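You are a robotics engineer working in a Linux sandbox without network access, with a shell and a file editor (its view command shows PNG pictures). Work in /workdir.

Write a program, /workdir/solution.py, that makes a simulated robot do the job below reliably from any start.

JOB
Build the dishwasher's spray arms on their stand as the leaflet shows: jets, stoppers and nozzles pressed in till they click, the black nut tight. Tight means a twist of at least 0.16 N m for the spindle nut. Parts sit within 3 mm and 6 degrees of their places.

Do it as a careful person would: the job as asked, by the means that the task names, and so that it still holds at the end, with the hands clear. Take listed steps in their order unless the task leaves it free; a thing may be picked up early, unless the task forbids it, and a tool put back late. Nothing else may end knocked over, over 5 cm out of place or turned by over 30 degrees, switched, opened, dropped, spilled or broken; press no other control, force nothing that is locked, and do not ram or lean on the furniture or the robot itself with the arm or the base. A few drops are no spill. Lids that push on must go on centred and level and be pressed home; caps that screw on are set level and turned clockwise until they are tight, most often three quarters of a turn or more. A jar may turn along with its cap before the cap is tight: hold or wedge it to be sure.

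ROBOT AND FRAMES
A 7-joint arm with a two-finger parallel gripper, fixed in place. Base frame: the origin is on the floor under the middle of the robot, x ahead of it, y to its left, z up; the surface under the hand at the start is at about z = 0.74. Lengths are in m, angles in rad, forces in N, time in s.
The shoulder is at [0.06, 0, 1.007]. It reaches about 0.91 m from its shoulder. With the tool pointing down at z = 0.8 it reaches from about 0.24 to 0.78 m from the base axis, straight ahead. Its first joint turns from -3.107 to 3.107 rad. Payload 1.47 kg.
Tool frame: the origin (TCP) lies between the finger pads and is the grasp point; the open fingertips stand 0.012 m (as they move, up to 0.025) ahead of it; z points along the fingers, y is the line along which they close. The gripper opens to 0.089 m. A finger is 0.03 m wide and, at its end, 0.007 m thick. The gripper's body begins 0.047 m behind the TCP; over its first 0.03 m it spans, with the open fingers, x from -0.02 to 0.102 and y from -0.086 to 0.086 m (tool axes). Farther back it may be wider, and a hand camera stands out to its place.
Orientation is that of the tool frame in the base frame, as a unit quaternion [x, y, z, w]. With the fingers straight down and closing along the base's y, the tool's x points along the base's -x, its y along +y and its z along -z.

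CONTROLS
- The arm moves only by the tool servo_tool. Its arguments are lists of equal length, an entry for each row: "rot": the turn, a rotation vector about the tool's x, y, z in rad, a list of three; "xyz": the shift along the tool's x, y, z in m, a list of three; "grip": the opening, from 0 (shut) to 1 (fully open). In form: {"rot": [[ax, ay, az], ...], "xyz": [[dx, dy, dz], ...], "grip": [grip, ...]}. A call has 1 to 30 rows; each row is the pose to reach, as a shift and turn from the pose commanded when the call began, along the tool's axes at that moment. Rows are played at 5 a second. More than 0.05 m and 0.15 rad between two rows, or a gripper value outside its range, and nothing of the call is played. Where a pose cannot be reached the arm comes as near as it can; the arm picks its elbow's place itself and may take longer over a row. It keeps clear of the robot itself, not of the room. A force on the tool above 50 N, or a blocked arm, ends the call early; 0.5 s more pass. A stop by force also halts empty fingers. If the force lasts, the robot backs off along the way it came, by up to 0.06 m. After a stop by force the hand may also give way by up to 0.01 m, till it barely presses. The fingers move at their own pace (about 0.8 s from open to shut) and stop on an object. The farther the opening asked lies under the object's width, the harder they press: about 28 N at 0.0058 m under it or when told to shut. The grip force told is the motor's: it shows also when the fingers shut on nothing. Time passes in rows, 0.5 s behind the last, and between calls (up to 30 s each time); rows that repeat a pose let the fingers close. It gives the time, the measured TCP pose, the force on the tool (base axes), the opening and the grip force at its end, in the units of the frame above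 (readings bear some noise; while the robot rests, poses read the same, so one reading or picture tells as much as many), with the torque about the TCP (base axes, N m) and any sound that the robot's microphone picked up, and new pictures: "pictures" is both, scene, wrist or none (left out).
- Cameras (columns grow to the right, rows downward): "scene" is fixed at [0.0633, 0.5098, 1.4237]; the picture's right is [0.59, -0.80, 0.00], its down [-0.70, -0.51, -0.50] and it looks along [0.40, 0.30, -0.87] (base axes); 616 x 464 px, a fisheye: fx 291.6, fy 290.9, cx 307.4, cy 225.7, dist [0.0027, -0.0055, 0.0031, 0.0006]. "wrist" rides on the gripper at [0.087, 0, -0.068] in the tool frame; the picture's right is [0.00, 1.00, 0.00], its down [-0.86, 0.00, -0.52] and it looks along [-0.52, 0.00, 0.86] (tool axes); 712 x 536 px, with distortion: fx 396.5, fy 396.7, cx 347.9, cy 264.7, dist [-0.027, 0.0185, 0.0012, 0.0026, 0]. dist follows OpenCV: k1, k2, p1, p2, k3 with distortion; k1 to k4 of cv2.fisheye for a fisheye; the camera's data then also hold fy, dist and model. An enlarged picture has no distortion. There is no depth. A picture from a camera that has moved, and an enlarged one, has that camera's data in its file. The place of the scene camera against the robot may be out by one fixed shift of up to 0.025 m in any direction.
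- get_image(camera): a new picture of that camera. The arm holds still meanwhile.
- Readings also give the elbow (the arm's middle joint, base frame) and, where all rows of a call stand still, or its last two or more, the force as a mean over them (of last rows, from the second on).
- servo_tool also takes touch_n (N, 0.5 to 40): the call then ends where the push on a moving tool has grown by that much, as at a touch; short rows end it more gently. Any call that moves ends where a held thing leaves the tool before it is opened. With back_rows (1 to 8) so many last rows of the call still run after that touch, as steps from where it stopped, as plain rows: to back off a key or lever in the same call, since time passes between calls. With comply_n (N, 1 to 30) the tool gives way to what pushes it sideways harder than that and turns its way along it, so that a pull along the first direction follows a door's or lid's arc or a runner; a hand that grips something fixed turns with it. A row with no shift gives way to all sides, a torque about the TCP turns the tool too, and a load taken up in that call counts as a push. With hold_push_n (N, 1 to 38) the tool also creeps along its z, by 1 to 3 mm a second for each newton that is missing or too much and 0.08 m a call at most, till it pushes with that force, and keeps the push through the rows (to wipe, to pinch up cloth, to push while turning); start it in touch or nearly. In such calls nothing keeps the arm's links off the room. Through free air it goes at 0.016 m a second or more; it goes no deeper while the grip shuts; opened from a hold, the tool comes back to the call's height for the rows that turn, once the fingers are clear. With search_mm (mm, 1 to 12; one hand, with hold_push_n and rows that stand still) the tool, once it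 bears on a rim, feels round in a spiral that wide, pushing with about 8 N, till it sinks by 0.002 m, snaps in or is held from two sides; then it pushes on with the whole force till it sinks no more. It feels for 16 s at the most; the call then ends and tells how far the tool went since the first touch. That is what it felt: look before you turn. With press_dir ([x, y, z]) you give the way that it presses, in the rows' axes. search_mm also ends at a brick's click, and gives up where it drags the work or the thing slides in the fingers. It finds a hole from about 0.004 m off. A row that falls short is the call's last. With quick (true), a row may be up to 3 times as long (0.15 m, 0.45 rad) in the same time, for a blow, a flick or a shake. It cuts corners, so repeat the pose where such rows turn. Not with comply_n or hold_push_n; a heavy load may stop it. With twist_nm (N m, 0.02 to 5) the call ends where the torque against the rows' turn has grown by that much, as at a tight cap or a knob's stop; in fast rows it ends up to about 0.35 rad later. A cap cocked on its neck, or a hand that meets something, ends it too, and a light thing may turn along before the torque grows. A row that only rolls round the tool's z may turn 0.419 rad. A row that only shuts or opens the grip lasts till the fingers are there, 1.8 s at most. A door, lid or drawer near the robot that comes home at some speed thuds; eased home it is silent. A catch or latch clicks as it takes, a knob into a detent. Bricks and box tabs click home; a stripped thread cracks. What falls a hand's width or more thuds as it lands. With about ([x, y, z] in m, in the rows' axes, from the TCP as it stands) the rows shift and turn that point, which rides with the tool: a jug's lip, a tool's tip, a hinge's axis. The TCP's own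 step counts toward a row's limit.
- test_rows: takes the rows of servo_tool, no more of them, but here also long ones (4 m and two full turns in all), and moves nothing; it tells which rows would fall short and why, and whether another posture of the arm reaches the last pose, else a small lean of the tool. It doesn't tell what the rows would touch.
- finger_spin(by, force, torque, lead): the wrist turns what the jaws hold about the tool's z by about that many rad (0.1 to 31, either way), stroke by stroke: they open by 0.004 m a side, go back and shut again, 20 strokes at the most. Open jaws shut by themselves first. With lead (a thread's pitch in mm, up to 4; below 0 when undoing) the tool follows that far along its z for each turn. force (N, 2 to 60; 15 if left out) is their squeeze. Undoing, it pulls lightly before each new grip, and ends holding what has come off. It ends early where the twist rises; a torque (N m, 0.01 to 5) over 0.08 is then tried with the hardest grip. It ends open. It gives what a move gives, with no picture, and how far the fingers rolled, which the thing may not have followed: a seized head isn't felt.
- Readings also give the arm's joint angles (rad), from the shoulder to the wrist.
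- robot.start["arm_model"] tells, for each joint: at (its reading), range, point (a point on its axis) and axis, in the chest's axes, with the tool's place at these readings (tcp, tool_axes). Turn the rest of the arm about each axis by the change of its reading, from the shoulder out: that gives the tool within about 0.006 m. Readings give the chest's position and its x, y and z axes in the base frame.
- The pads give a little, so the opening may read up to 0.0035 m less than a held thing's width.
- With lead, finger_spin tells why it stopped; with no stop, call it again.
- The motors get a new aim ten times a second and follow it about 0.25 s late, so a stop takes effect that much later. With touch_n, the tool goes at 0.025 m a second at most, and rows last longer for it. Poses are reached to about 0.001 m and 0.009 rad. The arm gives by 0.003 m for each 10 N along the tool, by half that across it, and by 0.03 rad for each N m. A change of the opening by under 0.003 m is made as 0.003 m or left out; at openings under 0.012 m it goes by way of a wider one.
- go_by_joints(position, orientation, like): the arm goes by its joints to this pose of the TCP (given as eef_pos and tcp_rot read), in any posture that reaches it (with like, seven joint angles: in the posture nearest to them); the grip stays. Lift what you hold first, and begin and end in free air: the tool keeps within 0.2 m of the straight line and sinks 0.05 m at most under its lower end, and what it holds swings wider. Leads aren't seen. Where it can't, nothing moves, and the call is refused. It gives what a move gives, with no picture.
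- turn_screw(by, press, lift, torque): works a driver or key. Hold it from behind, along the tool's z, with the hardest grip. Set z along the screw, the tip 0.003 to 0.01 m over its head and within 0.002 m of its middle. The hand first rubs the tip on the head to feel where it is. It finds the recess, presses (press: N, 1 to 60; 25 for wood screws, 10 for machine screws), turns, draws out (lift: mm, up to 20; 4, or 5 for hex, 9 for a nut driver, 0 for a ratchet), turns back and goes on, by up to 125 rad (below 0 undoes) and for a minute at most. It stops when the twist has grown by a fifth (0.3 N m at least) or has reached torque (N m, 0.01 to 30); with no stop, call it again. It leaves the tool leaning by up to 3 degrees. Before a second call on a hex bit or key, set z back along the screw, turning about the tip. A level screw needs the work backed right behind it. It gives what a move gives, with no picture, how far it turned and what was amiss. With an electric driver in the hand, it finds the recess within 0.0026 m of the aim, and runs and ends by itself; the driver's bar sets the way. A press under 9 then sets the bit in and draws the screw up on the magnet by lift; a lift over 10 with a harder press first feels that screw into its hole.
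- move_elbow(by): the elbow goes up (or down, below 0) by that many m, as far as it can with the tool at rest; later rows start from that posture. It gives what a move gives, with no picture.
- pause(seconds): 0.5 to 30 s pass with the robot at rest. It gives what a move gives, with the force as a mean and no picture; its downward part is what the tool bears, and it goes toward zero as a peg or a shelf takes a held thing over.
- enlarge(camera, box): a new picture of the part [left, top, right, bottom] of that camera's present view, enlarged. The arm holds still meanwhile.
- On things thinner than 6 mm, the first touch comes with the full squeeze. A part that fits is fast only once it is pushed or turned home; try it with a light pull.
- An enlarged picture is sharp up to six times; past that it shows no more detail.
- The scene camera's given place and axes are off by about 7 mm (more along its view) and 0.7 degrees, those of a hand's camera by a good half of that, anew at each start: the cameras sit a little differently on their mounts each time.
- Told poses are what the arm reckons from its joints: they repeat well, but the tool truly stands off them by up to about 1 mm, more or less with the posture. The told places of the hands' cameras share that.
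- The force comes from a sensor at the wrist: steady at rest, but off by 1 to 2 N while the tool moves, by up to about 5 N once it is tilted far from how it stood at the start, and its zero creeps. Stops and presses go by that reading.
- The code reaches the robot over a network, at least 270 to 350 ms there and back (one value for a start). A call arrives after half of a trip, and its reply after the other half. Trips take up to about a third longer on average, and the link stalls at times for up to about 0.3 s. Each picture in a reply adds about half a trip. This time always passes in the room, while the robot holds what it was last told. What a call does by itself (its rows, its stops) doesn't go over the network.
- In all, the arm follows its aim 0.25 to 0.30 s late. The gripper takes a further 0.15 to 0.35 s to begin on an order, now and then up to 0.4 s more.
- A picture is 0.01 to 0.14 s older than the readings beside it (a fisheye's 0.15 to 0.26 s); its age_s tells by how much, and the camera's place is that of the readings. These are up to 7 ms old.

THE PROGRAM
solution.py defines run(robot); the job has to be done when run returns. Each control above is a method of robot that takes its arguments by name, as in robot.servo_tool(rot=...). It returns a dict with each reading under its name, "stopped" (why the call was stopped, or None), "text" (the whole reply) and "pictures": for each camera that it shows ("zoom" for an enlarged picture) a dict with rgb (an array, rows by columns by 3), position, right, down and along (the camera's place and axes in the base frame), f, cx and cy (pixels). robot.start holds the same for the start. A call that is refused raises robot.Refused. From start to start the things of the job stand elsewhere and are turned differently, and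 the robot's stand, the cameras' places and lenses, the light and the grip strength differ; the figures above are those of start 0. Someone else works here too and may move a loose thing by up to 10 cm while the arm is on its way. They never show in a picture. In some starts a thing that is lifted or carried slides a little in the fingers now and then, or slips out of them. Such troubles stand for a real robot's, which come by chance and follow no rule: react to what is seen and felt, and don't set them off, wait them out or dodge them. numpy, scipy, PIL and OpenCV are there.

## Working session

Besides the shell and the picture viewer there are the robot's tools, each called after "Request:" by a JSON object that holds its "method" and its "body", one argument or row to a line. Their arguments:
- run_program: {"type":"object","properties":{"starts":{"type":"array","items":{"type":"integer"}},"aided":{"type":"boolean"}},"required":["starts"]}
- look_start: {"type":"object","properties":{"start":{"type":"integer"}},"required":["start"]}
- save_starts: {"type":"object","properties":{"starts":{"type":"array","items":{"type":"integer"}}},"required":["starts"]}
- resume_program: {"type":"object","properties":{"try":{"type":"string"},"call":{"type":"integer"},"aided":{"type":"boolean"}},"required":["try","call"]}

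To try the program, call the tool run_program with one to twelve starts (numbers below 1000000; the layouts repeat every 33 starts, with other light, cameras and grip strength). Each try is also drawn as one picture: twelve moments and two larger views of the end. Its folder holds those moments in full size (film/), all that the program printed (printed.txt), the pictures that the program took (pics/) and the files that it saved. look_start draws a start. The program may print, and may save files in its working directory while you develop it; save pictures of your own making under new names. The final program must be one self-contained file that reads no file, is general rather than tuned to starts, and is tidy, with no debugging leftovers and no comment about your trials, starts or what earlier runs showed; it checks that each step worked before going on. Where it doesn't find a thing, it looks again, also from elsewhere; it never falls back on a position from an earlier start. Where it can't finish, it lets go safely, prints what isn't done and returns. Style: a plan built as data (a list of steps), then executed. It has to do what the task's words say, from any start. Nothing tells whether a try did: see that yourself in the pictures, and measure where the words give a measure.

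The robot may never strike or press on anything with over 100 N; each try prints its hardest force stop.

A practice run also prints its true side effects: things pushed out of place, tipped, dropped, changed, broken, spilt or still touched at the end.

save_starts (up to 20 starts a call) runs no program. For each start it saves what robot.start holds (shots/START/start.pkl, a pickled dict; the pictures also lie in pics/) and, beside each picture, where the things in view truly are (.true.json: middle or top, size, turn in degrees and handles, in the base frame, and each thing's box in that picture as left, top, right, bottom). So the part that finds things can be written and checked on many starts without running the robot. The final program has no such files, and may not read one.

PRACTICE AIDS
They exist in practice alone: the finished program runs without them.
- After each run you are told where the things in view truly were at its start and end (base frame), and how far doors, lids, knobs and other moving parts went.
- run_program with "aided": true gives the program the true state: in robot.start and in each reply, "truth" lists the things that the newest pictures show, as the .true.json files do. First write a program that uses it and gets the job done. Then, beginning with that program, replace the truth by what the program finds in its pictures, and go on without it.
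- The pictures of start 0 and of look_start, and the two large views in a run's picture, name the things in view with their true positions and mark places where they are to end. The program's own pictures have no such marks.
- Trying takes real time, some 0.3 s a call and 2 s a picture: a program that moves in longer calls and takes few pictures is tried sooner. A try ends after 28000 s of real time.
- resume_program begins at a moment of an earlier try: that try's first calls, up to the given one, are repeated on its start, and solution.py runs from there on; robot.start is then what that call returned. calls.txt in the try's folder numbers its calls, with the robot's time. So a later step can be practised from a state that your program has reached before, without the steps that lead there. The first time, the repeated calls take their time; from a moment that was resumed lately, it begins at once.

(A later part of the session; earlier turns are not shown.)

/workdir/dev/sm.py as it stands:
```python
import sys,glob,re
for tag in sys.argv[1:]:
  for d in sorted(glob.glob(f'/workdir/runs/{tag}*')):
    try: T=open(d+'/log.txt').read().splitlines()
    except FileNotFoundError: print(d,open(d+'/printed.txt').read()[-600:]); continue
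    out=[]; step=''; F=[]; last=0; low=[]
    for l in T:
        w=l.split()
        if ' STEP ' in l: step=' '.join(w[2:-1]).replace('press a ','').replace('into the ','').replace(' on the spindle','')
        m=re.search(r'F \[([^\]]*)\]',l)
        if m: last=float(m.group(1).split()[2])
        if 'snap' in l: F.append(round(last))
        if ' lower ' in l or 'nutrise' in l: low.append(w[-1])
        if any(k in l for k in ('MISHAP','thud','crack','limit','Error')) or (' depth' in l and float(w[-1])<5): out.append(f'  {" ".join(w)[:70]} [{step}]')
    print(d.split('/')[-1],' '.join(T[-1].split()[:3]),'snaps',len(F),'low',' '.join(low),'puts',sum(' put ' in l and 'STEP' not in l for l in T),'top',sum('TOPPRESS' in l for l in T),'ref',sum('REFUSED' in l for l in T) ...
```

Request:
{"method": "run_program", "body": {
  "starts": [128,129,131,132,133,134,135,136,137,138,139,140]
}}

```text
start 128: the program ran to its end; ended at 1709 s after 878 calls; force stops 0; side effects: none; picture: runs/055_start128/film.png
truly, at the start (base frame, m): bearing ring middle [0.769, -0.097, 0.744], turned -165.0 degrees; wash arm middle [0.569, 0.286, 0.749], turned -44.0 degrees; spacer middle [0.543, 0.056, 0.753], turned 66.0 degrees; rinse arm middle [0.409, 0.117, 0.748], turned -45.0 degrees; bearing ring middle [0.761, 0.038, 0.744], turned -61.0 degrees; wash jet middle [0.258, 0.236, 0.749], turned -135.0 degrees; wash jet middle [0.539, 0.546, 0.748], turned 142.0 degrees; wash jet middle [0.294, 0.28, 0.748], turned -119.0 degrees; wash jet middle [0.468, 0.299, 0.748], turned 79.0 degrees; wash jet middle [0.393, 0.197, 0.748], turned -36.0 degrees; flush stopper middle [0.422, 0.277, 0.756], turned 103.0 degrees; flush stopper middle [0.45,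 0.479, 0.748], turned -26.0 degrees; rinse nozzle middle [0.443, 0.159, 0.747], turned -108.0 degrees; rinse nozzle middle [0.807, -0.029, 0.747], turned -4.0 degrees; rinse nozzle middle [0.536, -0.061, 0.747], turned -102.0 degrees; rinse nozzle middle [0.784, 0.127, 0.747], turned -74.0 degrees
truly, at the end (base frame, m): bearing ring middle [0.487, 0.205, 0.843], turned -133.0 degrees; wash arm middle [0.488, 0.205, 0.788], turned 135.0 degrees; spacer middle [0.488, 0.205, 0.81], turned 85.0 degrees; rinse arm middle [0.488, 0.205, 0.831], turned -136.0 degrees; wash jet middle [0.424, 0.268, 0.801], turned 115.0 degrees; wash jet middle [0.551, 0.141, 0.801], turned -118.0 degrees; wash jet middle [0.58, 0.113, 0.801], turned -43.0 degrees; wash jet middle [0.523, 0.17, 0.801], turned -113.0 degrees; wash jet middle [0.395, 0.297, 0.801], turned 55.0 degrees; wash jet middle [0.452, 0.24, 0.801], turned -95.0 degrees; flush stopper middle [0.608, 0.085, 0.801], turned -174.0 degrees; flush stopper middle [0.367, 0.325, 0.801], turned 97.0 degrees; rinse nozzle middle [0.532, 0.247, 0.843], turned 116.0 degrees; rinse nozzle middle [0.576, 0.289, 0.843], turned 100.0 degrees; rinse nozzle middle [0.443, 0.162, 0.843], turned 134.0 degrees; rinse nozzle middle [0.399, 0.12, 0.842], turned -168.0 degrees
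press a jet into the wash arm at +0.130 m: the jet isn't where it was
The spray arms are built.

start 129: the program ran to its end; ended at 1564 s after 787 calls; force stops 0; side effects: none; picture: runs/055_start129/film.png
truly, at the start (base frame, m): bearing ring middle [0.695, -0.013, 0.744], turned -24.0 degrees; wash arm middle [0.496, 0.406, 0.749], turned -47.0 degrees; spacer middle [0.524, 0.145, 0.753], turned 126.0 degrees; rinse arm middle [0.411, 0.13, 0.748], turned 131.0 degrees; bearing ring middle [0.647, 0.227, 0.744], turned 119.0 degrees; wash jet middle [0.357, 0.27, 0.748], turned 75.0 degrees; wash jet middle [0.303, 0.348, 0.748], turned -56.0 degrees; wash jet middle [0.437, 0.567, 0.748], turned -129.0 degrees; wash jet middle [0.42, 0.223, 0.748], turned -172.0 degrees; wash jet middle [0.257, 0.367, 0.748], turned -98.0 degrees; wash jet middle [0.166, 0.579, 0.748], turned -1.0 degrees; flush stopper middle [0.346, 0.699, 0.748], turned 115.0 degrees; flush stopper middle [0.078, 0.462, 0.748], turned -172.0 degrees; rinse nozzle middle [0.471, 0.189, 0.747], turned -73.0 degrees; rinse nozzle middle [0.815, 0.234, 0.747], turned -159.0 degrees; rinse nozzle middle [0.536, 0.015, 0.747], turned -73.0 degrees
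truly, at the end (base frame, m): bearing ring middle [0.452, 0.311, 0.843], turned 16.0 degrees; wash arm middle [0.452, 0.311, 0.788], turned 135.0 degrees; rinse arm middle [0.452, 0.311, 0.831], turned 45.0 degrees; wash jet middle [0.488, 0.276, 0.801], turned -99.0 degrees; wash jet middle [0.388, 0.374, 0.801], turned -175.0 degrees; wash jet middle [0.544, 0.219, 0.801], turned -155.0 degrees; wash jet middle [0.417, 0.346, 0.801], turned -180.0 degrees; wash jet middle [0.516, 0.247, 0.801], turned -106.0 degrees; wash jet middle [0.36, 0.402, 0.801], turned -175.0 degrees; flush stopper middle [0.573, 0.191, 0.801], turned -161.0 degrees; flush stopper middle [0.332, 0.431, 0.801], turned -166.0 degrees; rinse nozzle middle [0.408, 0.267, 0.842], turned 137.0 degrees; rinse nozzle middle [0.538, 0.397, 0.842], turned 102.0 degrees; rinse nozzle middle [0.496, 0.355, 0.843], turned 141.0 degrees; rinse nozzle middle [0.366, 0.225, 0.843], turned 39.0 degrees; spindle nut middle [0.453, 0.311, 0.859], turned 178.0 degrees
put the bearing ring on the spindle: the fingers missed the bearing ring
press a nozzle into the rinse arm at -0.122 m: the part slipped out of the fingers
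The spray arms are built.

start 131: the program ran to its end; ended at 1576 s after 833 calls; force stops 0; side effects: none; picture: runs/055_start131/film.png
truly, at the start (base frame, m): bearing ring middle [0.53, -0.049, 0.744], turned 172.0 degrees; wash arm middle [0.47, 0.361, 0.749], turned 130.0 degrees; spacer middle [0.832, 0.171, 0.753], turned 117.0 degrees; rinse arm middle [0.202, 0.277, 0.748], turned -47.0 degrees; bearing ring middle [0.414, 0.157, 0.744], turned 171.0 degrees; wash jet middle [0.286, 0.492, 0.748], turned -110.0 degrees; wash jet middle [0.225, 0.458, 0.748], turned -107.0 degrees; wash jet middle [0.306, 0.342, 0.756], turned 24.0 degrees; wash jet middle [0.164, 0.642, 0.748], turned -30.0 degrees; wash jet middle [0.212, 0.361, 0.748], turned -24.0 degrees; wash jet middle [0.055, 0.438, 0.748], turned 67.0 degrees; flush stopper middle [0.334, 0.376, 0.756], turned -2.0 degrees; flush stopper middle [0.359, 0.226, 0.748], turned 151.0 degrees; rinse nozzle middle [0.386, 0.103, 0.747], turned -55.0 degrees; rinse nozzle middle [0.452, 0.053, 0.747], turned 148.0 degrees; rinse nozzle middle [0.781, 0.11, 0.747], turned -60.0 degrees
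truly, at the end (base frame, m): bearing ring middle [0.381, 0.311, 0.843], turned -137.0 degrees; wash arm middle [0.381, 0.311, 0.788], turned -45.0 degrees; spacer middle [0.382, 0.311, 0.81], turned 168.0 degrees; rinse arm middle [0.381, 0.311, 0.831], turned -134.0 degrees; wash jet middle [0.417, 0.276, 0.801], turned -102.0 degrees; wash jet middle [0.473, 0.219, 0.801], turned -128.0 degrees; wash jet middle [0.289, 0.403, 0.801], turned 170.0 degrees; wash jet middle [0.445, 0.247, 0.801], turned -94.0 degrees; wash jet middle [0.346, 0.346, 0.801], turned -180.0 degrees; wash jet middle [0.318, 0.374, 0.801], turned -176.0 degrees; flush stopper middle [0.261, 0.431, 0.801], turned 162.0 degrees; flush stopper middle [0.502, 0.191, 0.801], turned -91.0 degrees; rinse nozzle middle [0.338, 0.266, 0.843], turned 136.0 degrees; rinse nozzle middle [0.425, 0.355, 0.842], turned -37.0 degrees; rinse nozzle middle [0.466, 0.398, 0.842], turned 104.0 degrees; rinse nozzle middle [0.296, 0.223, 0.842], turned -43.0 degrees
put the spindle nut on the spindle: the spindle nut isn't where it was
The spray arms are built.

start 132: the program ran to its end; ended at 1552 s after 786 calls; force stops 0; side effects: none; picture: runs/055_start132/film.png
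truly, at the start (base frame, m): bearing ring middle [0.57, 0.134, 0.744], turned 30.0 degrees; wash arm middle [0.553, 0.374, 0.749], turned 138.0 degrees; spacer middle [0.778, 0.053, 0.753], turned -165.0 degrees; rinse arm middle [0.358, 0.278, 0.748], turned -39.0 degrees; bearing ring middle [0.676, -0.085, 0.744], turned -159.0 degrees; wash jet middle [0.363, 0.656, 0.749], turned 111.0 degrees; wash jet middle [0.424, 0.636, 0.748], turned 148.0 degrees; wash jet middle [0.481, 0.358, 0.748], turned 26.0 degrees; wash jet middle [0.121, 0.415, 0.748], turned 146.0 degrees; wash jet middle [0.4, 0.37, 0.756], turned -100.0 degrees; wash jet middle [0.419, 0.544, 0.748], turned 75.0 degrees; flush stopper middle [0.208, 0.682, 0.748], turned -154.0 degrees; flush stopper middle [0.383, 0.452, 0.748], turned -178.0 degrees; rinse nozzle middle [0.721, -0.045, 0.747], turned 98.0 degrees; rinse nozzle middle [0.424, 0.099, 0.747], turned -21.0 degrees; rinse nozzle middle [0.73, 0.212, 0.747], turned -33.0 degrees
truly, at the end (base frame, m): wash arm middle [0.452, 0.311, 0.788], turned -45.0 degrees; spacer middle [0.452, 0.311, 0.81], turned -129.0 degrees; rinse arm middle [0.452, 0.311, 0.831], turned -135.0 degrees; bearing ring middle [0.452, 0.311, 0.843], turned -111.0 degrees; wash jet middle [0.544, 0.219, 0.801], turned -162.0 degrees; wash jet middle [0.36, 0.403, 0.801], turned -150.0 degrees; wash jet middle [0.516, 0.247, 0.801], turned -139.0 degrees; wash jet middle [0.389, 0.375, 0.801], turned -176.0 degrees; wash jet middle [0.488, 0.275, 0.801], turned -116.0 degrees; wash jet middle [0.417, 0.346, 0.801], turned -180.0 degrees; flush stopper middle [0.572, 0.19, 0.801], turned -101.0 degrees; flush stopper middle [0.332, 0.431, 0.801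], turned -169.0 degrees; rinse nozzle middle [0.539, 0.397, 0.842], turned 136.0 degrees; rinse nozzle middle [0.408, 0.267, 0.842], turned 135.0 degrees; rinse nozzle middle [0.496, 0.354, 0.843], turned 129.0 degrees; rinse nozzle middle [0.366, 0.225, 0.843], turned 135.0 degrees
The spray arms are built.

start 133: the program ran to its end; ended at 1789 s after 919 calls; force stops 0; side effects: none; picture: runs/055_start133/film.png
truly, at the start (base frame, m): bearing ring middle [0.459, -0.397, 0.744], turned 88.0 degrees; wash arm middle [0.702, 0.05, 0.749], turned -86.0 degrees; spacer middle [0.642, -0.271, 0.753], turned 99.0 degrees; rinse arm middle [0.478, 0.034, 0.748], turned -88.0 degrees; bearing ring middle [0.527, -0.16, 0.744], turned 145.0 degrees; wash jet middle [0.53, 0.043, 0.748], turned 160.0 degrees; wash jet middle [0.618, 0.068, 0.756], turned -38.0 degrees; wash jet middle [0.532, 0.216, 0.748], turned 49.0 degrees; wash jet middle [0.837, 0.24, 0.748], turned -29.0 degrees; wash jet middle [0.558, 0.406, 0.748], turned 13.0 degrees; wash jet middle [0.813, 0.311, 0.748], turned -32.0 degrees; flush stopper middle [0.646, 0.395, 0.748], turned 162.0 degrees; flush stopper middle [0.443, 0.375, 0.748], turned 3.0 degrees; rinse nozzle middle [0.622, -0.004, 0.755], turned -47.0 degrees; rinse nozzle middle [0.538, -0.227, 0.747], turned -158.0 degrees; rinse nozzle middle [0.668, -0.386, 0.747], turned -38.0 degrees
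truly, at the end (base frame, m): wash arm middle [0.59, 0.0, 0.788], turned 90.0 degrees; rinse arm middle [0.59, 0.0, 0.831], turned 180.0 degrees; wash jet middle [0.59, -0.09, 0.801], turned -153.0 degrees; wash jet middle [0.59, 0.05, 0.801], turned -177.0 degrees; wash jet middle [0.59, -0.05, 0.801], turned 160.0 degrees; wash jet middle [0.59, 0.13, 0.801], turned 144.0 degrees; wash jet middle [0.59, 0.09, 0.801], turned 151.0 degrees; wash jet middle [0.589, -0.13, 0.801], turned -178.0 degrees; flush stopper middle [0.589, -0.17, 0.801], turned -147.0 degrees; flush stopper middle [0.59, 0.17, 0.801], turned -180.0 degrees; rinse nozzle middle [0.528, 0.0, 0.843], turned 84.0 degrees; rinse nozzle middle [0.468, 0.0, 0.843], turned -123.0 degrees; rinse nozzle middle [0.711, -0.001, 0.842], turned -128.0 degrees; rinse nozzle middle [0.652, -0.001, 0.842], turned 85.0 degrees; spindle nut middle [0.59, 0.0, 0.859], turned -169.0 degrees; nozzle board middle [0.535, -0.3, 0.747], turned -90.0 degrees
press a jet into the wash arm at +0.050 m: the fingers missed the jet
The spray arms are built.

start 134: the program ran to its end; ended at 1763 s after 899 calls; force stops 0; side effects: none; picture: runs/055_start134/film.png
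truly, at the start (base frame, m): bearing ring middle [0.657, 0.22, 0.744], turned -59.0 degrees; wash arm middle [0.394, 0.445, 0.749], turned -46.0 degrees; spacer middle [0.401, 0.224, 0.753], turned -81.0 degrees; rinse arm middle [0.227, 0.303, 0.748], turned -44.0 degrees; bearing ring middle [0.716, 0.319, 0.744], turned -98.0 degrees; wash jet middle [0.269, 0.651, 0.748], turned -65.0 degrees; wash jet middle [0.242, 0.619, 0.748], turned 151.0 degrees; wash jet middle [0.349, 0.449, 0.748], turned -151.0 degrees; wash jet middle [0.209, 0.552, 0.752], turned 59.0 degrees; wash jet middle [0.15, 0.738, 0.748], turned 88.0 degrees; wash jet middle [-0.015, 0.535, 0.748], turned -41.0 degrees; flush stopper middle [0.039, 0.46, 0.748], turned 23.0 degrees; flush stopper middle [0.243, 0.406, 0.756], turned 146.0 degrees; rinse nozzle middle [0.381, 0.305, 0.755], turned -130.0 degrees; rinse nozzle middle [0.581, 0.201, 0.747], turned -31.0 degrees; rinse nozzle middle [0.198, 0.263, 0.747], turned -63.0 degrees
truly, at the end (base frame, m): wash arm middle [0.311, 0.382, 0.788], turned -45.0 degrees; spacer middle [0.311, 0.382, 0.81], turned -78.0 degrees; rinse arm middle [0.311, 0.382, 0.831], turned -135.0 degrees; bearing ring middle [0.311, 0.381, 0.843], turned 15.0 degrees; wash jet middle [0.219, 0.473, 0.801], turned -153.0 degrees; wash jet middle [0.375, 0.318, 0.801], turned -102.0 degrees; wash jet middle [0.275, 0.417, 0.801], turned 85.0 degrees; wash jet middle [0.247, 0.445, 0.801], turned -85.0 degrees; wash jet middle [0.403, 0.29, 0.801], turned -55.0 degrees; wash jet middle [0.346, 0.346, 0.801], turned -169.0 degrees; flush stopper middle [0.431, 0.262, 0.801], turned -89.0 degrees; flush stopper middle [0.191, 0.502, 0.801], turned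 -166.0 degrees; rinse nozzle middle [0.267, 0.337, 0.843], turned -3.0 degrees; rinse nozzle middle [0.354, 0.426, 0.843], turned -46.0 degrees; rinse nozzle middle [0.396, 0.468, 0.842], turned -56.0 degrees; rinse nozzle middle [0.225, 0.295, 0.842], turned 170.0 degrees
clear the stand: the part slipped out of the fingers
put the rinse arm on the spindle: the part slipped out of the fingers
press a nozzle into the rinse arm at -0.062 m: the part slipped out of the fingers
press a nozzle into the rinse arm at +0.122 m: the part slipped out of the fingers
The spray arms are built.

start 135: the program ran to its end; ended at 1545 s after 805 calls; force stops 0; side effects: none; picture: runs/055_start135/film.png
truly, at the start (base frame, m): bearing ring middle [0.622, 0.317, 0.744], turned -79.0 degrees; wash arm middle [0.326, 0.52, 0.749], turned -52.0 degrees; spacer middle [0.609, 0.432, 0.753], turned 161.0 degrees; rinse arm middle [0.199, 0.336, 0.748], turned -43.0 degrees; bearing ring middle [0.584, 0.217, 0.744], turned 9.0 degrees; wash jet middle [0.134, 0.468, 0.749], turned -164.0 degrees; wash jet middle [0.338, 0.626, 0.748], turned 86.0 degrees; wash jet middle [0.256, 0.696, 0.748], turned -143.0 degrees; wash jet middle [0.245, 0.495, 0.756], turned -106.0 degrees; rinse nozzle middle [0.433, 0.071, 0.747], turned -148.0 degrees; rinse nozzle middle [0.153, 0.291, 0.747], turned -142.0 degrees; rinse nozzle middle [0.48, 0.138, 0.747], turned 150.0 degrees; spindle nut middle [0.505, 0.282, 0.75], turned 151.0 degrees; leaflet middle [0.474, 0.676, 0.873], turned -46.0 degrees; nozzle board middle [0.414, 0.202, 0.747], turned -45.0 degrees
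truly, at the end (base frame, m): wash arm middle [0.24, 0.452, 0.788], turned -45.0 degrees; spacer middle [0.24, 0.452, 0.81], turned -108.0 degrees; rinse arm middle [0.24, 0.452, 0.831], turned -133.0 degrees; wash jet middle [0.205, 0.488, 0.801], turned -105.0 degrees; wash jet middle [0.304, 0.389, 0.801], turned 38.0 degrees; wash jet middle [0.176, 0.516, 0.801], turned -16.0 degrees; wash jet middle [0.148, 0.544, 0.801], turned 34.0 degrees; wash jet middle [0.332, 0.361, 0.801], turned -31.0 degrees; wash jet middle [0.275, 0.417, 0.801], turned 158.0 degrees; flush stopper middle [0.36, 0.332, 0.801], turned 0.0 degrees; flush stopper middle [0.12, 0.573, 0.801], turned -136.0 degrees; rinse nozzle middle [0.324, 0.541, 0.843], turned -39.0 degrees; rinse nozzle middle [0.197, 0.407, 0.843], turned -38.0 degrees; rinse nozzle middle [0.282, 0.497, 0.842], turned -45.0 degrees; rinse nozzle middle [0.156, 0.364, 0.843], turned -41.0 degrees; spindle nut middle [0.24, 0.453, 0.859], turned -165.0 degrees
press a jet into the wash arm at -0.090 m: the fingers missed the jet
The spray arms are built.

start 136: the program ran to its end; ended at 1629 s after 819 calls; force stops 0; side effects: none; picture: runs/055_start136/film.png
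truly, at the start (base frame, m): bearing ring middle [0.441, -0.02, 0.744], turned 90.0 degrees; wash arm middle [0.553, 0.325, 0.749], turned -55.0 degrees; spacer middle [0.803, 0.016, 0.753], turned 150.0 degrees; rinse arm middle [0.328, 0.15, 0.748], turned 134.0 degrees; bearing ring middle [0.803, 0.233, 0.744], turned -20.0 degrees; wash jet middle [0.185, 0.338, 0.748], turned 91.0 degrees; wash jet middle [0.311, 0.261, 0.748], turned -23.0 degrees; wash jet middle [0.381, 0.482, 0.748], turned 108.0 degrees; flush stopper middle [0.271, 0.681, 0.748], turned -122.0 degrees; flush stopper middle [0.344, 0.459, 0.748], turned 104.0 degrees; rinse nozzle middle [0.738, 0.108, 0.747], turned 100.0 degrees; rinse nozzle middle [0.57, -0.092, 0.747], turned 6.0 degrees; rinse nozzle middle [0.677, 0.116, 0.747], turned -7.0 degrees; rinse nozzle middle [0.611, -0.137, 0.747], turned -36.0 degrees; spindle nut middle [0.425, 0.178, 0.75], turned 67.0 degrees; jet board middle [0.212, 0.495, 0.747], turned -45.0 degrees
truly, at the end (base frame, m): wash arm middle [0.417, 0.276, 0.788], turned 135.0 degrees; spacer middle [0.417, 0.276, 0.81], turned 175.0 degrees; rinse arm middle [0.417, 0.276, 0.831], turned 44.0 degrees; bearing ring middle [0.417, 0.276, 0.843], turned -16.0 degrees; wash jet middle [0.481, 0.212, 0.801], turned -113.0 degrees; wash jet middle [0.452, 0.24, 0.801], turned -61.0 degrees; wash jet middle [0.509, 0.184, 0.801], turned -112.0 degrees; wash jet middle [0.382, 0.311, 0.801], turned 84.0 degrees; wash jet middle [0.325, 0.367, 0.801], turned 178.0 degrees; wash jet middle [0.353, 0.339, 0.801], turned 174.0 degrees; flush stopper middle [0.537, 0.155, 0.801], turned -61.0 degrees; flush stopper middle [0.297, 0.396, 0.801], turned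 -150.0 degrees; rinse nozzle middle [0.462, 0.318, 0.842], turned 134.0 degrees; rinse nozzle middle [0.329, 0.191, 0.842], turned 132.0 degrees; rinse nozzle middle [0.372, 0.233, 0.842], turned 134.0 degrees; rinse nozzle middle [0.505, 0.36, 0.842], turned 134.0 degrees
press a stopper into the wash arm at +0.170 m: the fingers missed the stopper
put the bearing ring on the spindle: the part slipped out of the fingers
The spray arms are built.

start 137: the program ran to its end; ended at 1501 s after 766 calls; force stops 0; side effects: none; picture: runs/055_start137/film.png
truly, at the start (base frame, m): bearing ring middle [0.446, 0.12, 0.744], turned 123.0 degrees; wash arm middle [0.483, 0.377, 0.749], turned -65.0 degrees; spacer middle [0.74, 0.238, 0.753], turned -176.0 degrees; rinse arm middle [0.295, 0.182, 0.748], turned -50.0 degrees; bearing ring middle [0.653, 0.219, 0.744], turned -69.0 degrees; wash jet middle [0.263, 0.647, 0.748], turned 83.0 degrees; wash jet middle [0.265, 0.459, 0.756], turned 65.0 degrees; wash jet middle [0.145, 0.646, 0.749], turned -155.0 degrees; wash jet middle [0.296, 0.314, 0.748], turned 38.0 degrees; wash jet middle [0.162, 0.361, 0.748], turned 136.0 degrees; flush stopper middle [0.34, 0.57, 0.748], turned 117.0 degrees; flush stopper middle [0.316, 0.376, 0.756], turned -175.0 degrees; rinse nozzle middle [0.407, 0.154, 0.747], turned -73.0 degrees; rinse nozzle middle [0.417, 0.205, 0.747], turned -5.0 degrees; rinse nozzle middle [0.365, 0.214, 0.747], turned -100.0 degrees; rinse nozzle middle [0.477, 0.052, 0.747], turned -120.0 degrees
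truly, at the end (base frame, m): wash arm middle [0.382, 0.311, 0.788], turned 135.0 degrees; rinse arm middle [0.382, 0.311, 0.831], turned -134.0 degrees; wash jet middle [0.445, 0.247, 0.801], turned -95.0 degrees; wash jet middle [0.417, 0.276, 0.801], turned -62.0 degrees; wash jet middle [0.474, 0.219, 0.801], turned -133.0 degrees; wash jet middle [0.346, 0.346, 0.801], turned 179.0 degrees; wash jet middle [0.289, 0.403, 0.801], turned -170.0 degrees; wash jet middle [0.318, 0.374, 0.801], turned -175.0 degrees; flush stopper middle [0.502, 0.191, 0.801], turned -105.0 degrees; flush stopper middle [0.261, 0.431, 0.801], turned -150.0 degrees; rinse nozzle middle [0.425, 0.356, 0.842], turned -43.0 degrees; rinse nozzle middle [0.467, 0.399, 0.842], turned 92.0 degrees; rinse nozzle middle [0.339, 0.267, 0.843], turned 141.0 degrees; rinse nozzle middle [0.297, 0.224, 0.843], turned -43.0 degrees; spindle nut middle [0.382, 0.311, 0.859], turned -63.0 degrees; nozzle board middle [0.555, 0.06, 0.747], turned -45.0 degrees
The spray arms are built.

start 138: the program ran to its end; ended at 1613 s after 823 calls; force stops 0; side effects: none; picture: runs/055_start138/film.png
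truly, at the start (base frame, m): bearing ring middle [0.587, -0.102, 0.744], turned 122.0 degrees; wash arm middle [0.485, 0.331, 0.749], turned -46.0 degrees; spacer middle [0.732, 0.174, 0.753], turned 142.0 degrees; rinse arm middle [0.323, 0.147, 0.748], turned -48.0 degrees; bearing ring middle [0.814, 0.023, 0.744], turned -150.0 degrees; wash jet middle [0.342, 0.604, 0.749], turned -108.0 degrees; wash jet middle [0.295, 0.276, 0.748], turned 161.0 degrees; wash jet middle [0.385, 0.326, 0.756], turned 45.0 degrees; wash jet middle [0.054, 0.455, 0.748], turned 17.0 degrees; wash jet middle [0.214, 0.34, 0.748], turned 9.0 degrees; wash jet middle [0.537, 0.404, 0.748], turned 102.0 degrees; flush stopper middle [0.439, 0.491, 0.748], turned -54.0 degrees; flush stopper middle [0.179, 0.369, 0.748], turned 13.0 degrees; rinse nozzle middle [0.784, 0.187, 0.747], turned 11.0 degrees; rinse nozzle middle [0.477, 0.12, 0.747], turned -174.0 degrees; rinse nozzle middle [0.628, 0.274, 0.747], turned 130.0 degrees
truly, at the end (base frame, m): wash arm middle [0.417, 0.276, 0.788], turned 135.0 degrees; spacer middle [0.417, 0.276, 0.81], turned 165.0 degrees; rinse arm middle [0.417, 0.276, 0.831], turned -133.0 degrees; bearing ring middle [0.417, 0.275, 0.843], turned -111.0 degrees; wash jet middle [0.509, 0.184, 0.801], turned -78.0 degrees; wash jet middle [0.452, 0.24, 0.801], turned -97.0 degrees; wash jet middle [0.381, 0.311, 0.801], turned -125.0 degrees; wash jet middle [0.325, 0.367, 0.801], turned 178.0 degrees; wash jet middle [0.481, 0.212, 0.801], turned -103.0 degrees; wash jet middle [0.353, 0.339, 0.801], turned 174.0 degrees; flush stopper middle [0.296, 0.396, 0.801], turned -176.0 degrees; flush stopper middle [0.537, 0.156, 0.801], turned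 -120.0 degrees; rinse nozzle middle [0.5, 0.365, 0.842], turned -7.0 degrees; rinse nozzle middle [0.375, 0.23, 0.843], turned 125.0 degrees; rinse nozzle middle [0.459, 0.321, 0.842], turned 135.0 degrees; rinse nozzle middle [0.334, 0.187, 0.843], turned 127.0 degrees
put the bearing ring on the spindle: the fingers missed the bearing ring
The spray arms are built.

start 139: the program ran to its end; ended at 1522 s after 757 calls; force stops 0; side effects: none; picture: runs/055_start139/film.png
truly, at the start (base frame, m): bearing ring middle [0.477, 0.04, 0.744], turned 48.0 degrees; wash arm middle [0.455, 0.342, 0.749], turned 140.0 degrees; spacer middle [0.516, 0.1, 0.753], turned 38.0 degrees; rinse arm middle [0.331, 0.183, 0.748], turned -42.0 degrees; bearing ring middle [0.355, 0.248, 0.744], turned 81.0 degrees; wash jet middle [0.412, 0.562, 0.748], turned 124.0 degrees; wash jet middle [0.184, 0.301, 0.748], turned -92.0 degrees; wash jet middle [0.295, 0.325, 0.748], turned -163.0 degrees; wash jet middle [0.118, 0.401, 0.748], turned 98.0 degrees; wash jet middle [0.231, 0.338, 0.748], turned -18.0 degrees; wash jet middle [0.068, 0.414, 0.748], turned 22.0 degrees; flush stopper middle [0.159, 0.355, 0.748], turned 119.0 degrees; flush stopper middle [0.215, 0.381, 0.748], turned -152.0 degrees; rinse nozzle middle [0.428, 0.203, 0.747], turned -116.0 degrees; rinse nozzle middle [0.65, 0.165, 0.747], turned 141.0 degrees; rinse nozzle middle [0.689, -0.088, 0.747], turned 47.0 degrees
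truly, at the end (base frame, m): bearing ring middle [0.417, 0.275, 0.843], turned 78.0 degrees; wash arm middle [0.417, 0.276, 0.788], turned -45.0 degrees; spacer middle [0.417, 0.276, 0.81], turned 44.0 degrees; rinse arm middle [0.417, 0.275, 0.831], turned -137.0 degrees; wash jet middle [0.509, 0.183, 0.801], turned -84.0 degrees; wash jet middle [0.452, 0.24, 0.801], turned -106.0 degrees; wash jet middle [0.325, 0.368, 0.801], turned -172.0 degrees; wash jet middle [0.353, 0.339, 0.801], turned 174.0 degrees; wash jet middle [0.382, 0.311, 0.801], turned 90.0 degrees; wash jet middle [0.48, 0.212, 0.801], turned -101.0 degrees; flush stopper middle [0.537, 0.155, 0.801], turned -118.0 degrees; flush stopper middle [0.297, 0.396, 0.801], turned -175.0 degrees; rinse nozzle middle [0.506, 0.359, 0.842], turned -32.0 degrees; rinse nozzle middle [0.372, 0.233, 0.842], turned 135.0 degrees; rinse nozzle middle [0.328, 0.192, 0.842], turned 130.0 degrees; rinse nozzle middle [0.462, 0.318, 0.842], turned 133.0 degrees
clear the stand: the part slipped out of the fingers
The spray arms are built.

start 140: the program ran to its end; ended at 1920 s after 981 calls; force stops 0; side effects: none; picture: runs/055_start140/film.png
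truly, at the start (base frame, m): bearing ring middle [0.741, 0.29, 0.744], turned 1.0 degrees; wash arm middle [0.529, 0.553, 0.749], turned -43.0 degrees; spacer middle [0.832, 0.203, 0.753], turned 97.0 degrees; rinse arm middle [0.338, 0.331, 0.748], turned -44.0 degrees; bearing ring middle [0.587, 0.021, 0.744], turned -91.0 degrees; wash jet middle [0.297, 0.787, 0.748], turned -95.0 degrees; wash jet middle [0.093, 0.543, 0.748], turned 162.0 degrees; wash jet middle [0.263, 0.738, 0.748], turned 133.0 degrees; wash jet middle [0.106, 0.636, 0.748], turned 17.0 degrees; wash jet middle [0.454, 0.526, 0.748], turned 22.0 degrees; wash jet middle [0.45, 0.428, 0.756], turned -115.0 degrees; flush stopper middle [0.137, 0.501, 0.748], turned 145.0 degrees; flush stopper middle [0.372, 0.618, 0.748], turned -120.0 degrees; rinse nozzle middle [0.54, 0.099, 0.747], turned -127.0 degrees; rinse nozzle middle [0.541, 0.405, 0.747], turned 120.0 degrees; rinse nozzle middle [0.596, 0.402, 0.747], turned 152.0 degrees
truly, at the end (base frame, m): bearing ring middle [0.452, 0.382, 0.843], turned 23.0 degrees; wash arm middle [0.452, 0.382, 0.788], turned -45.0 degrees; spacer middle [0.453, 0.382, 0.81], turned 126.0 degrees; rinse arm middle [0.452, 0.382, 0.831], turned -136.0 degrees; wash jet middle [0.544, 0.29, 0.801], turned -9.0 degrees; wash jet middle [0.389, 0.445, 0.801], turned -151.0 degrees; wash jet middle [0.36, 0.474, 0.801], turned -156.0 degrees; wash jet middle [0.516, 0.318, 0.801], turned -124.0 degrees; wash jet middle [0.487, 0.346, 0.801], turned -118.0 degrees; wash jet middle [0.417, 0.417, 0.801], turned -144.0 degrees; flush stopper middle [0.332, 0.502, 0.801], turned -135.0 degrees; flush stopper middle [0.572, 0.261, 0.801], turned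 -106.0 degrees; rinse nozzle middle [0.408, 0.338, 0.842], turned -49.0 degrees; rinse nozzle middle [0.496, 0.425, 0.843], turned 140.0 degrees; rinse nozzle middle [0.365, 0.296, 0.842], turned 166.0 degrees; rinse nozzle middle [0.539, 0.467, 0.842], turned 152.0 degrees
put the bearing ring on the spindle: the part slipped out of the fingers
put the wash arm on the spindle: the part slipped out of the fingers
press a jet into the wash arm at +0.130 m: the part slipped out of the fingers
The spray arms are built.
```

```bash
cd /workdir/dev; python3 sm.py 055 | cut -c1-170; grep -c BUG ../runs/055*/log.txt | grep -v ':0'
```

```text
055_start128 878 END 1626s snaps 12 low -1.5 -0.5 -0.1 -1.2 0.5 0.3 8.3 0.7 puts 9 top 2 ref 0
  352 MISHAP the jet isn't where it was [545.4 542.5 88.1] [jet wash arm at +0.130 m]
055_start129 787 END 1541s snaps 12 low -1.6 -0.1 -1.6 -0.1 0.3 -0.0 7.9 0.6 puts 3 top 0 ref 0
  41 MISHAP the fingers missed the bearing ring [646.9 225.2 25.9] [put the bearing ring]
  662 servo_tool thud stopped in row 9: the held thing left the tool; th [nozzle rinse arm at -0.122 m]
  662 MISHAP the part slipped out of the fingers [668.8 201.8 159.2] [nozzle rinse arm at -0.122 m]
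055_start131 833 END 1472s snaps 12 low -2.3 -0.7 -0.5 -0.1 1.1 0.6 9.0 1.5 puts 7 top 1 ref 0
  607 MISHAP the spindle nut isn't where it was [303.8 184.8 157.2] [put the spindle nut]
055_start132 786 END 1454s snaps 12 low -2.0 -0.1 -0.3 -0.4 0.4 -0.0 8.3 0.8 puts 6 top 1 ref 0
055_start133 919 END 1610s snaps 12 low -0.9 -0.1 -0.7 -0.7 0.4 -0.2 8.1 0.5 puts 8 top 2 ref 0
  177 MISHAP the fingers missed the jet [543. 205.1 28.1] [jet wash arm at +0.050 m]
055_start134 899 END 1599s snaps 12 low -1.9 -1.2 0.4 -0.8 0.7 0.3 8.1 0.5 puts 7 top 0 ref 0
  44 MISHAP the part slipped out of the fingers [533.9 249.8 88.8] [clear the stand]
  536 MISHAP the part slipped out of the fingers [202. 326.4 69.4] [put the rinse arm]
  669 servo_tool thud stopped in row 7: the held thing left the tool; th [nozzle rinse arm at -0.062 m]
  669 MISHAP the part slipped out of the fingers [370.5 267.8 154.9] [nozzle rinse arm at -0.062 m]
  838 MISHAP the part slipped out of the fingers [205.6 245.9 79.3] [nozzle rinse arm at +0.122 m]
055_start135 805 END 1517s snaps 12 low -1.6 0.2 -0.5 -0.1 0.7 0.2 8.4 0.6 puts 4 top 2 ref 0
  169 MISHAP the fingers missed the jet [335.6 611.2 28.1] [jet wash arm at -0.090 m]
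055_start136 819 END 1493s snaps 12 low -1.6 -0.4 -0.7 0.1 0.6 -0.0 8.2 0.4 puts 4 top 2 ref 0
  408 MISHAP the fingers missed the stopper [272.1 680.5 26.6] [stopper wash arm at +0.170 m]
  565 MISHAP the part slipped out of the fingers [683.9 221. 88.9] [put the bearing ring]
055_start137 766 END 1409s snaps 12 low -1.4 -0.8 0.4 -2.1 0.2 -0.3 7.1 -0.5 puts 4 top 1 ref 0
055_start138 823 END 1535s snaps 12 low -1.6 -0.5 -0.8 0.2 -0.7 1.2 0.4 8.7 1.2 puts 5 top 2 ref 0
  60 MISHAP the fingers missed the bearing ring [ 586.9 -103.2 26.4] [put the bearing ring]
055_start139 757 END 1426s snaps 12 low -1.6 0.3 0.8 0.2 0.2 0.2 8.0 0.6 puts 4 top 0 ref 0
  66 servo_tool thud stopped in row 11: the held thing left the tool; th [clear the stand]
  66 MISHAP the part slipped out of the fingers [663.1 14.5 273.8] [clear the stand]
055_start140 981 END 1741s snaps 12 low -1.0 -0.9 -0.2 -0.0 0.4 0.3 8.0 0.6 puts 9 top 2 ref 0
  67 servo_tool thud stopped in row 11: the held thing left the tool; th [put the bearing ring]
  67 MISHAP the part slipped out of the fingers [463.2 369.8 217.3] [put the bearing ring]
  125 MISHAP the part slipped out of the fingers [555.6 524.3 51.8] [put the wash arm]
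  414 servo_tool thud stopped in row 6: the held thing left the tool; th [jet wash arm at +0.130 m]
  414 MISHAP the part slipped out of the fingers [258.4 537.1 142.3] [jet wash arm at +0.130 m]
```

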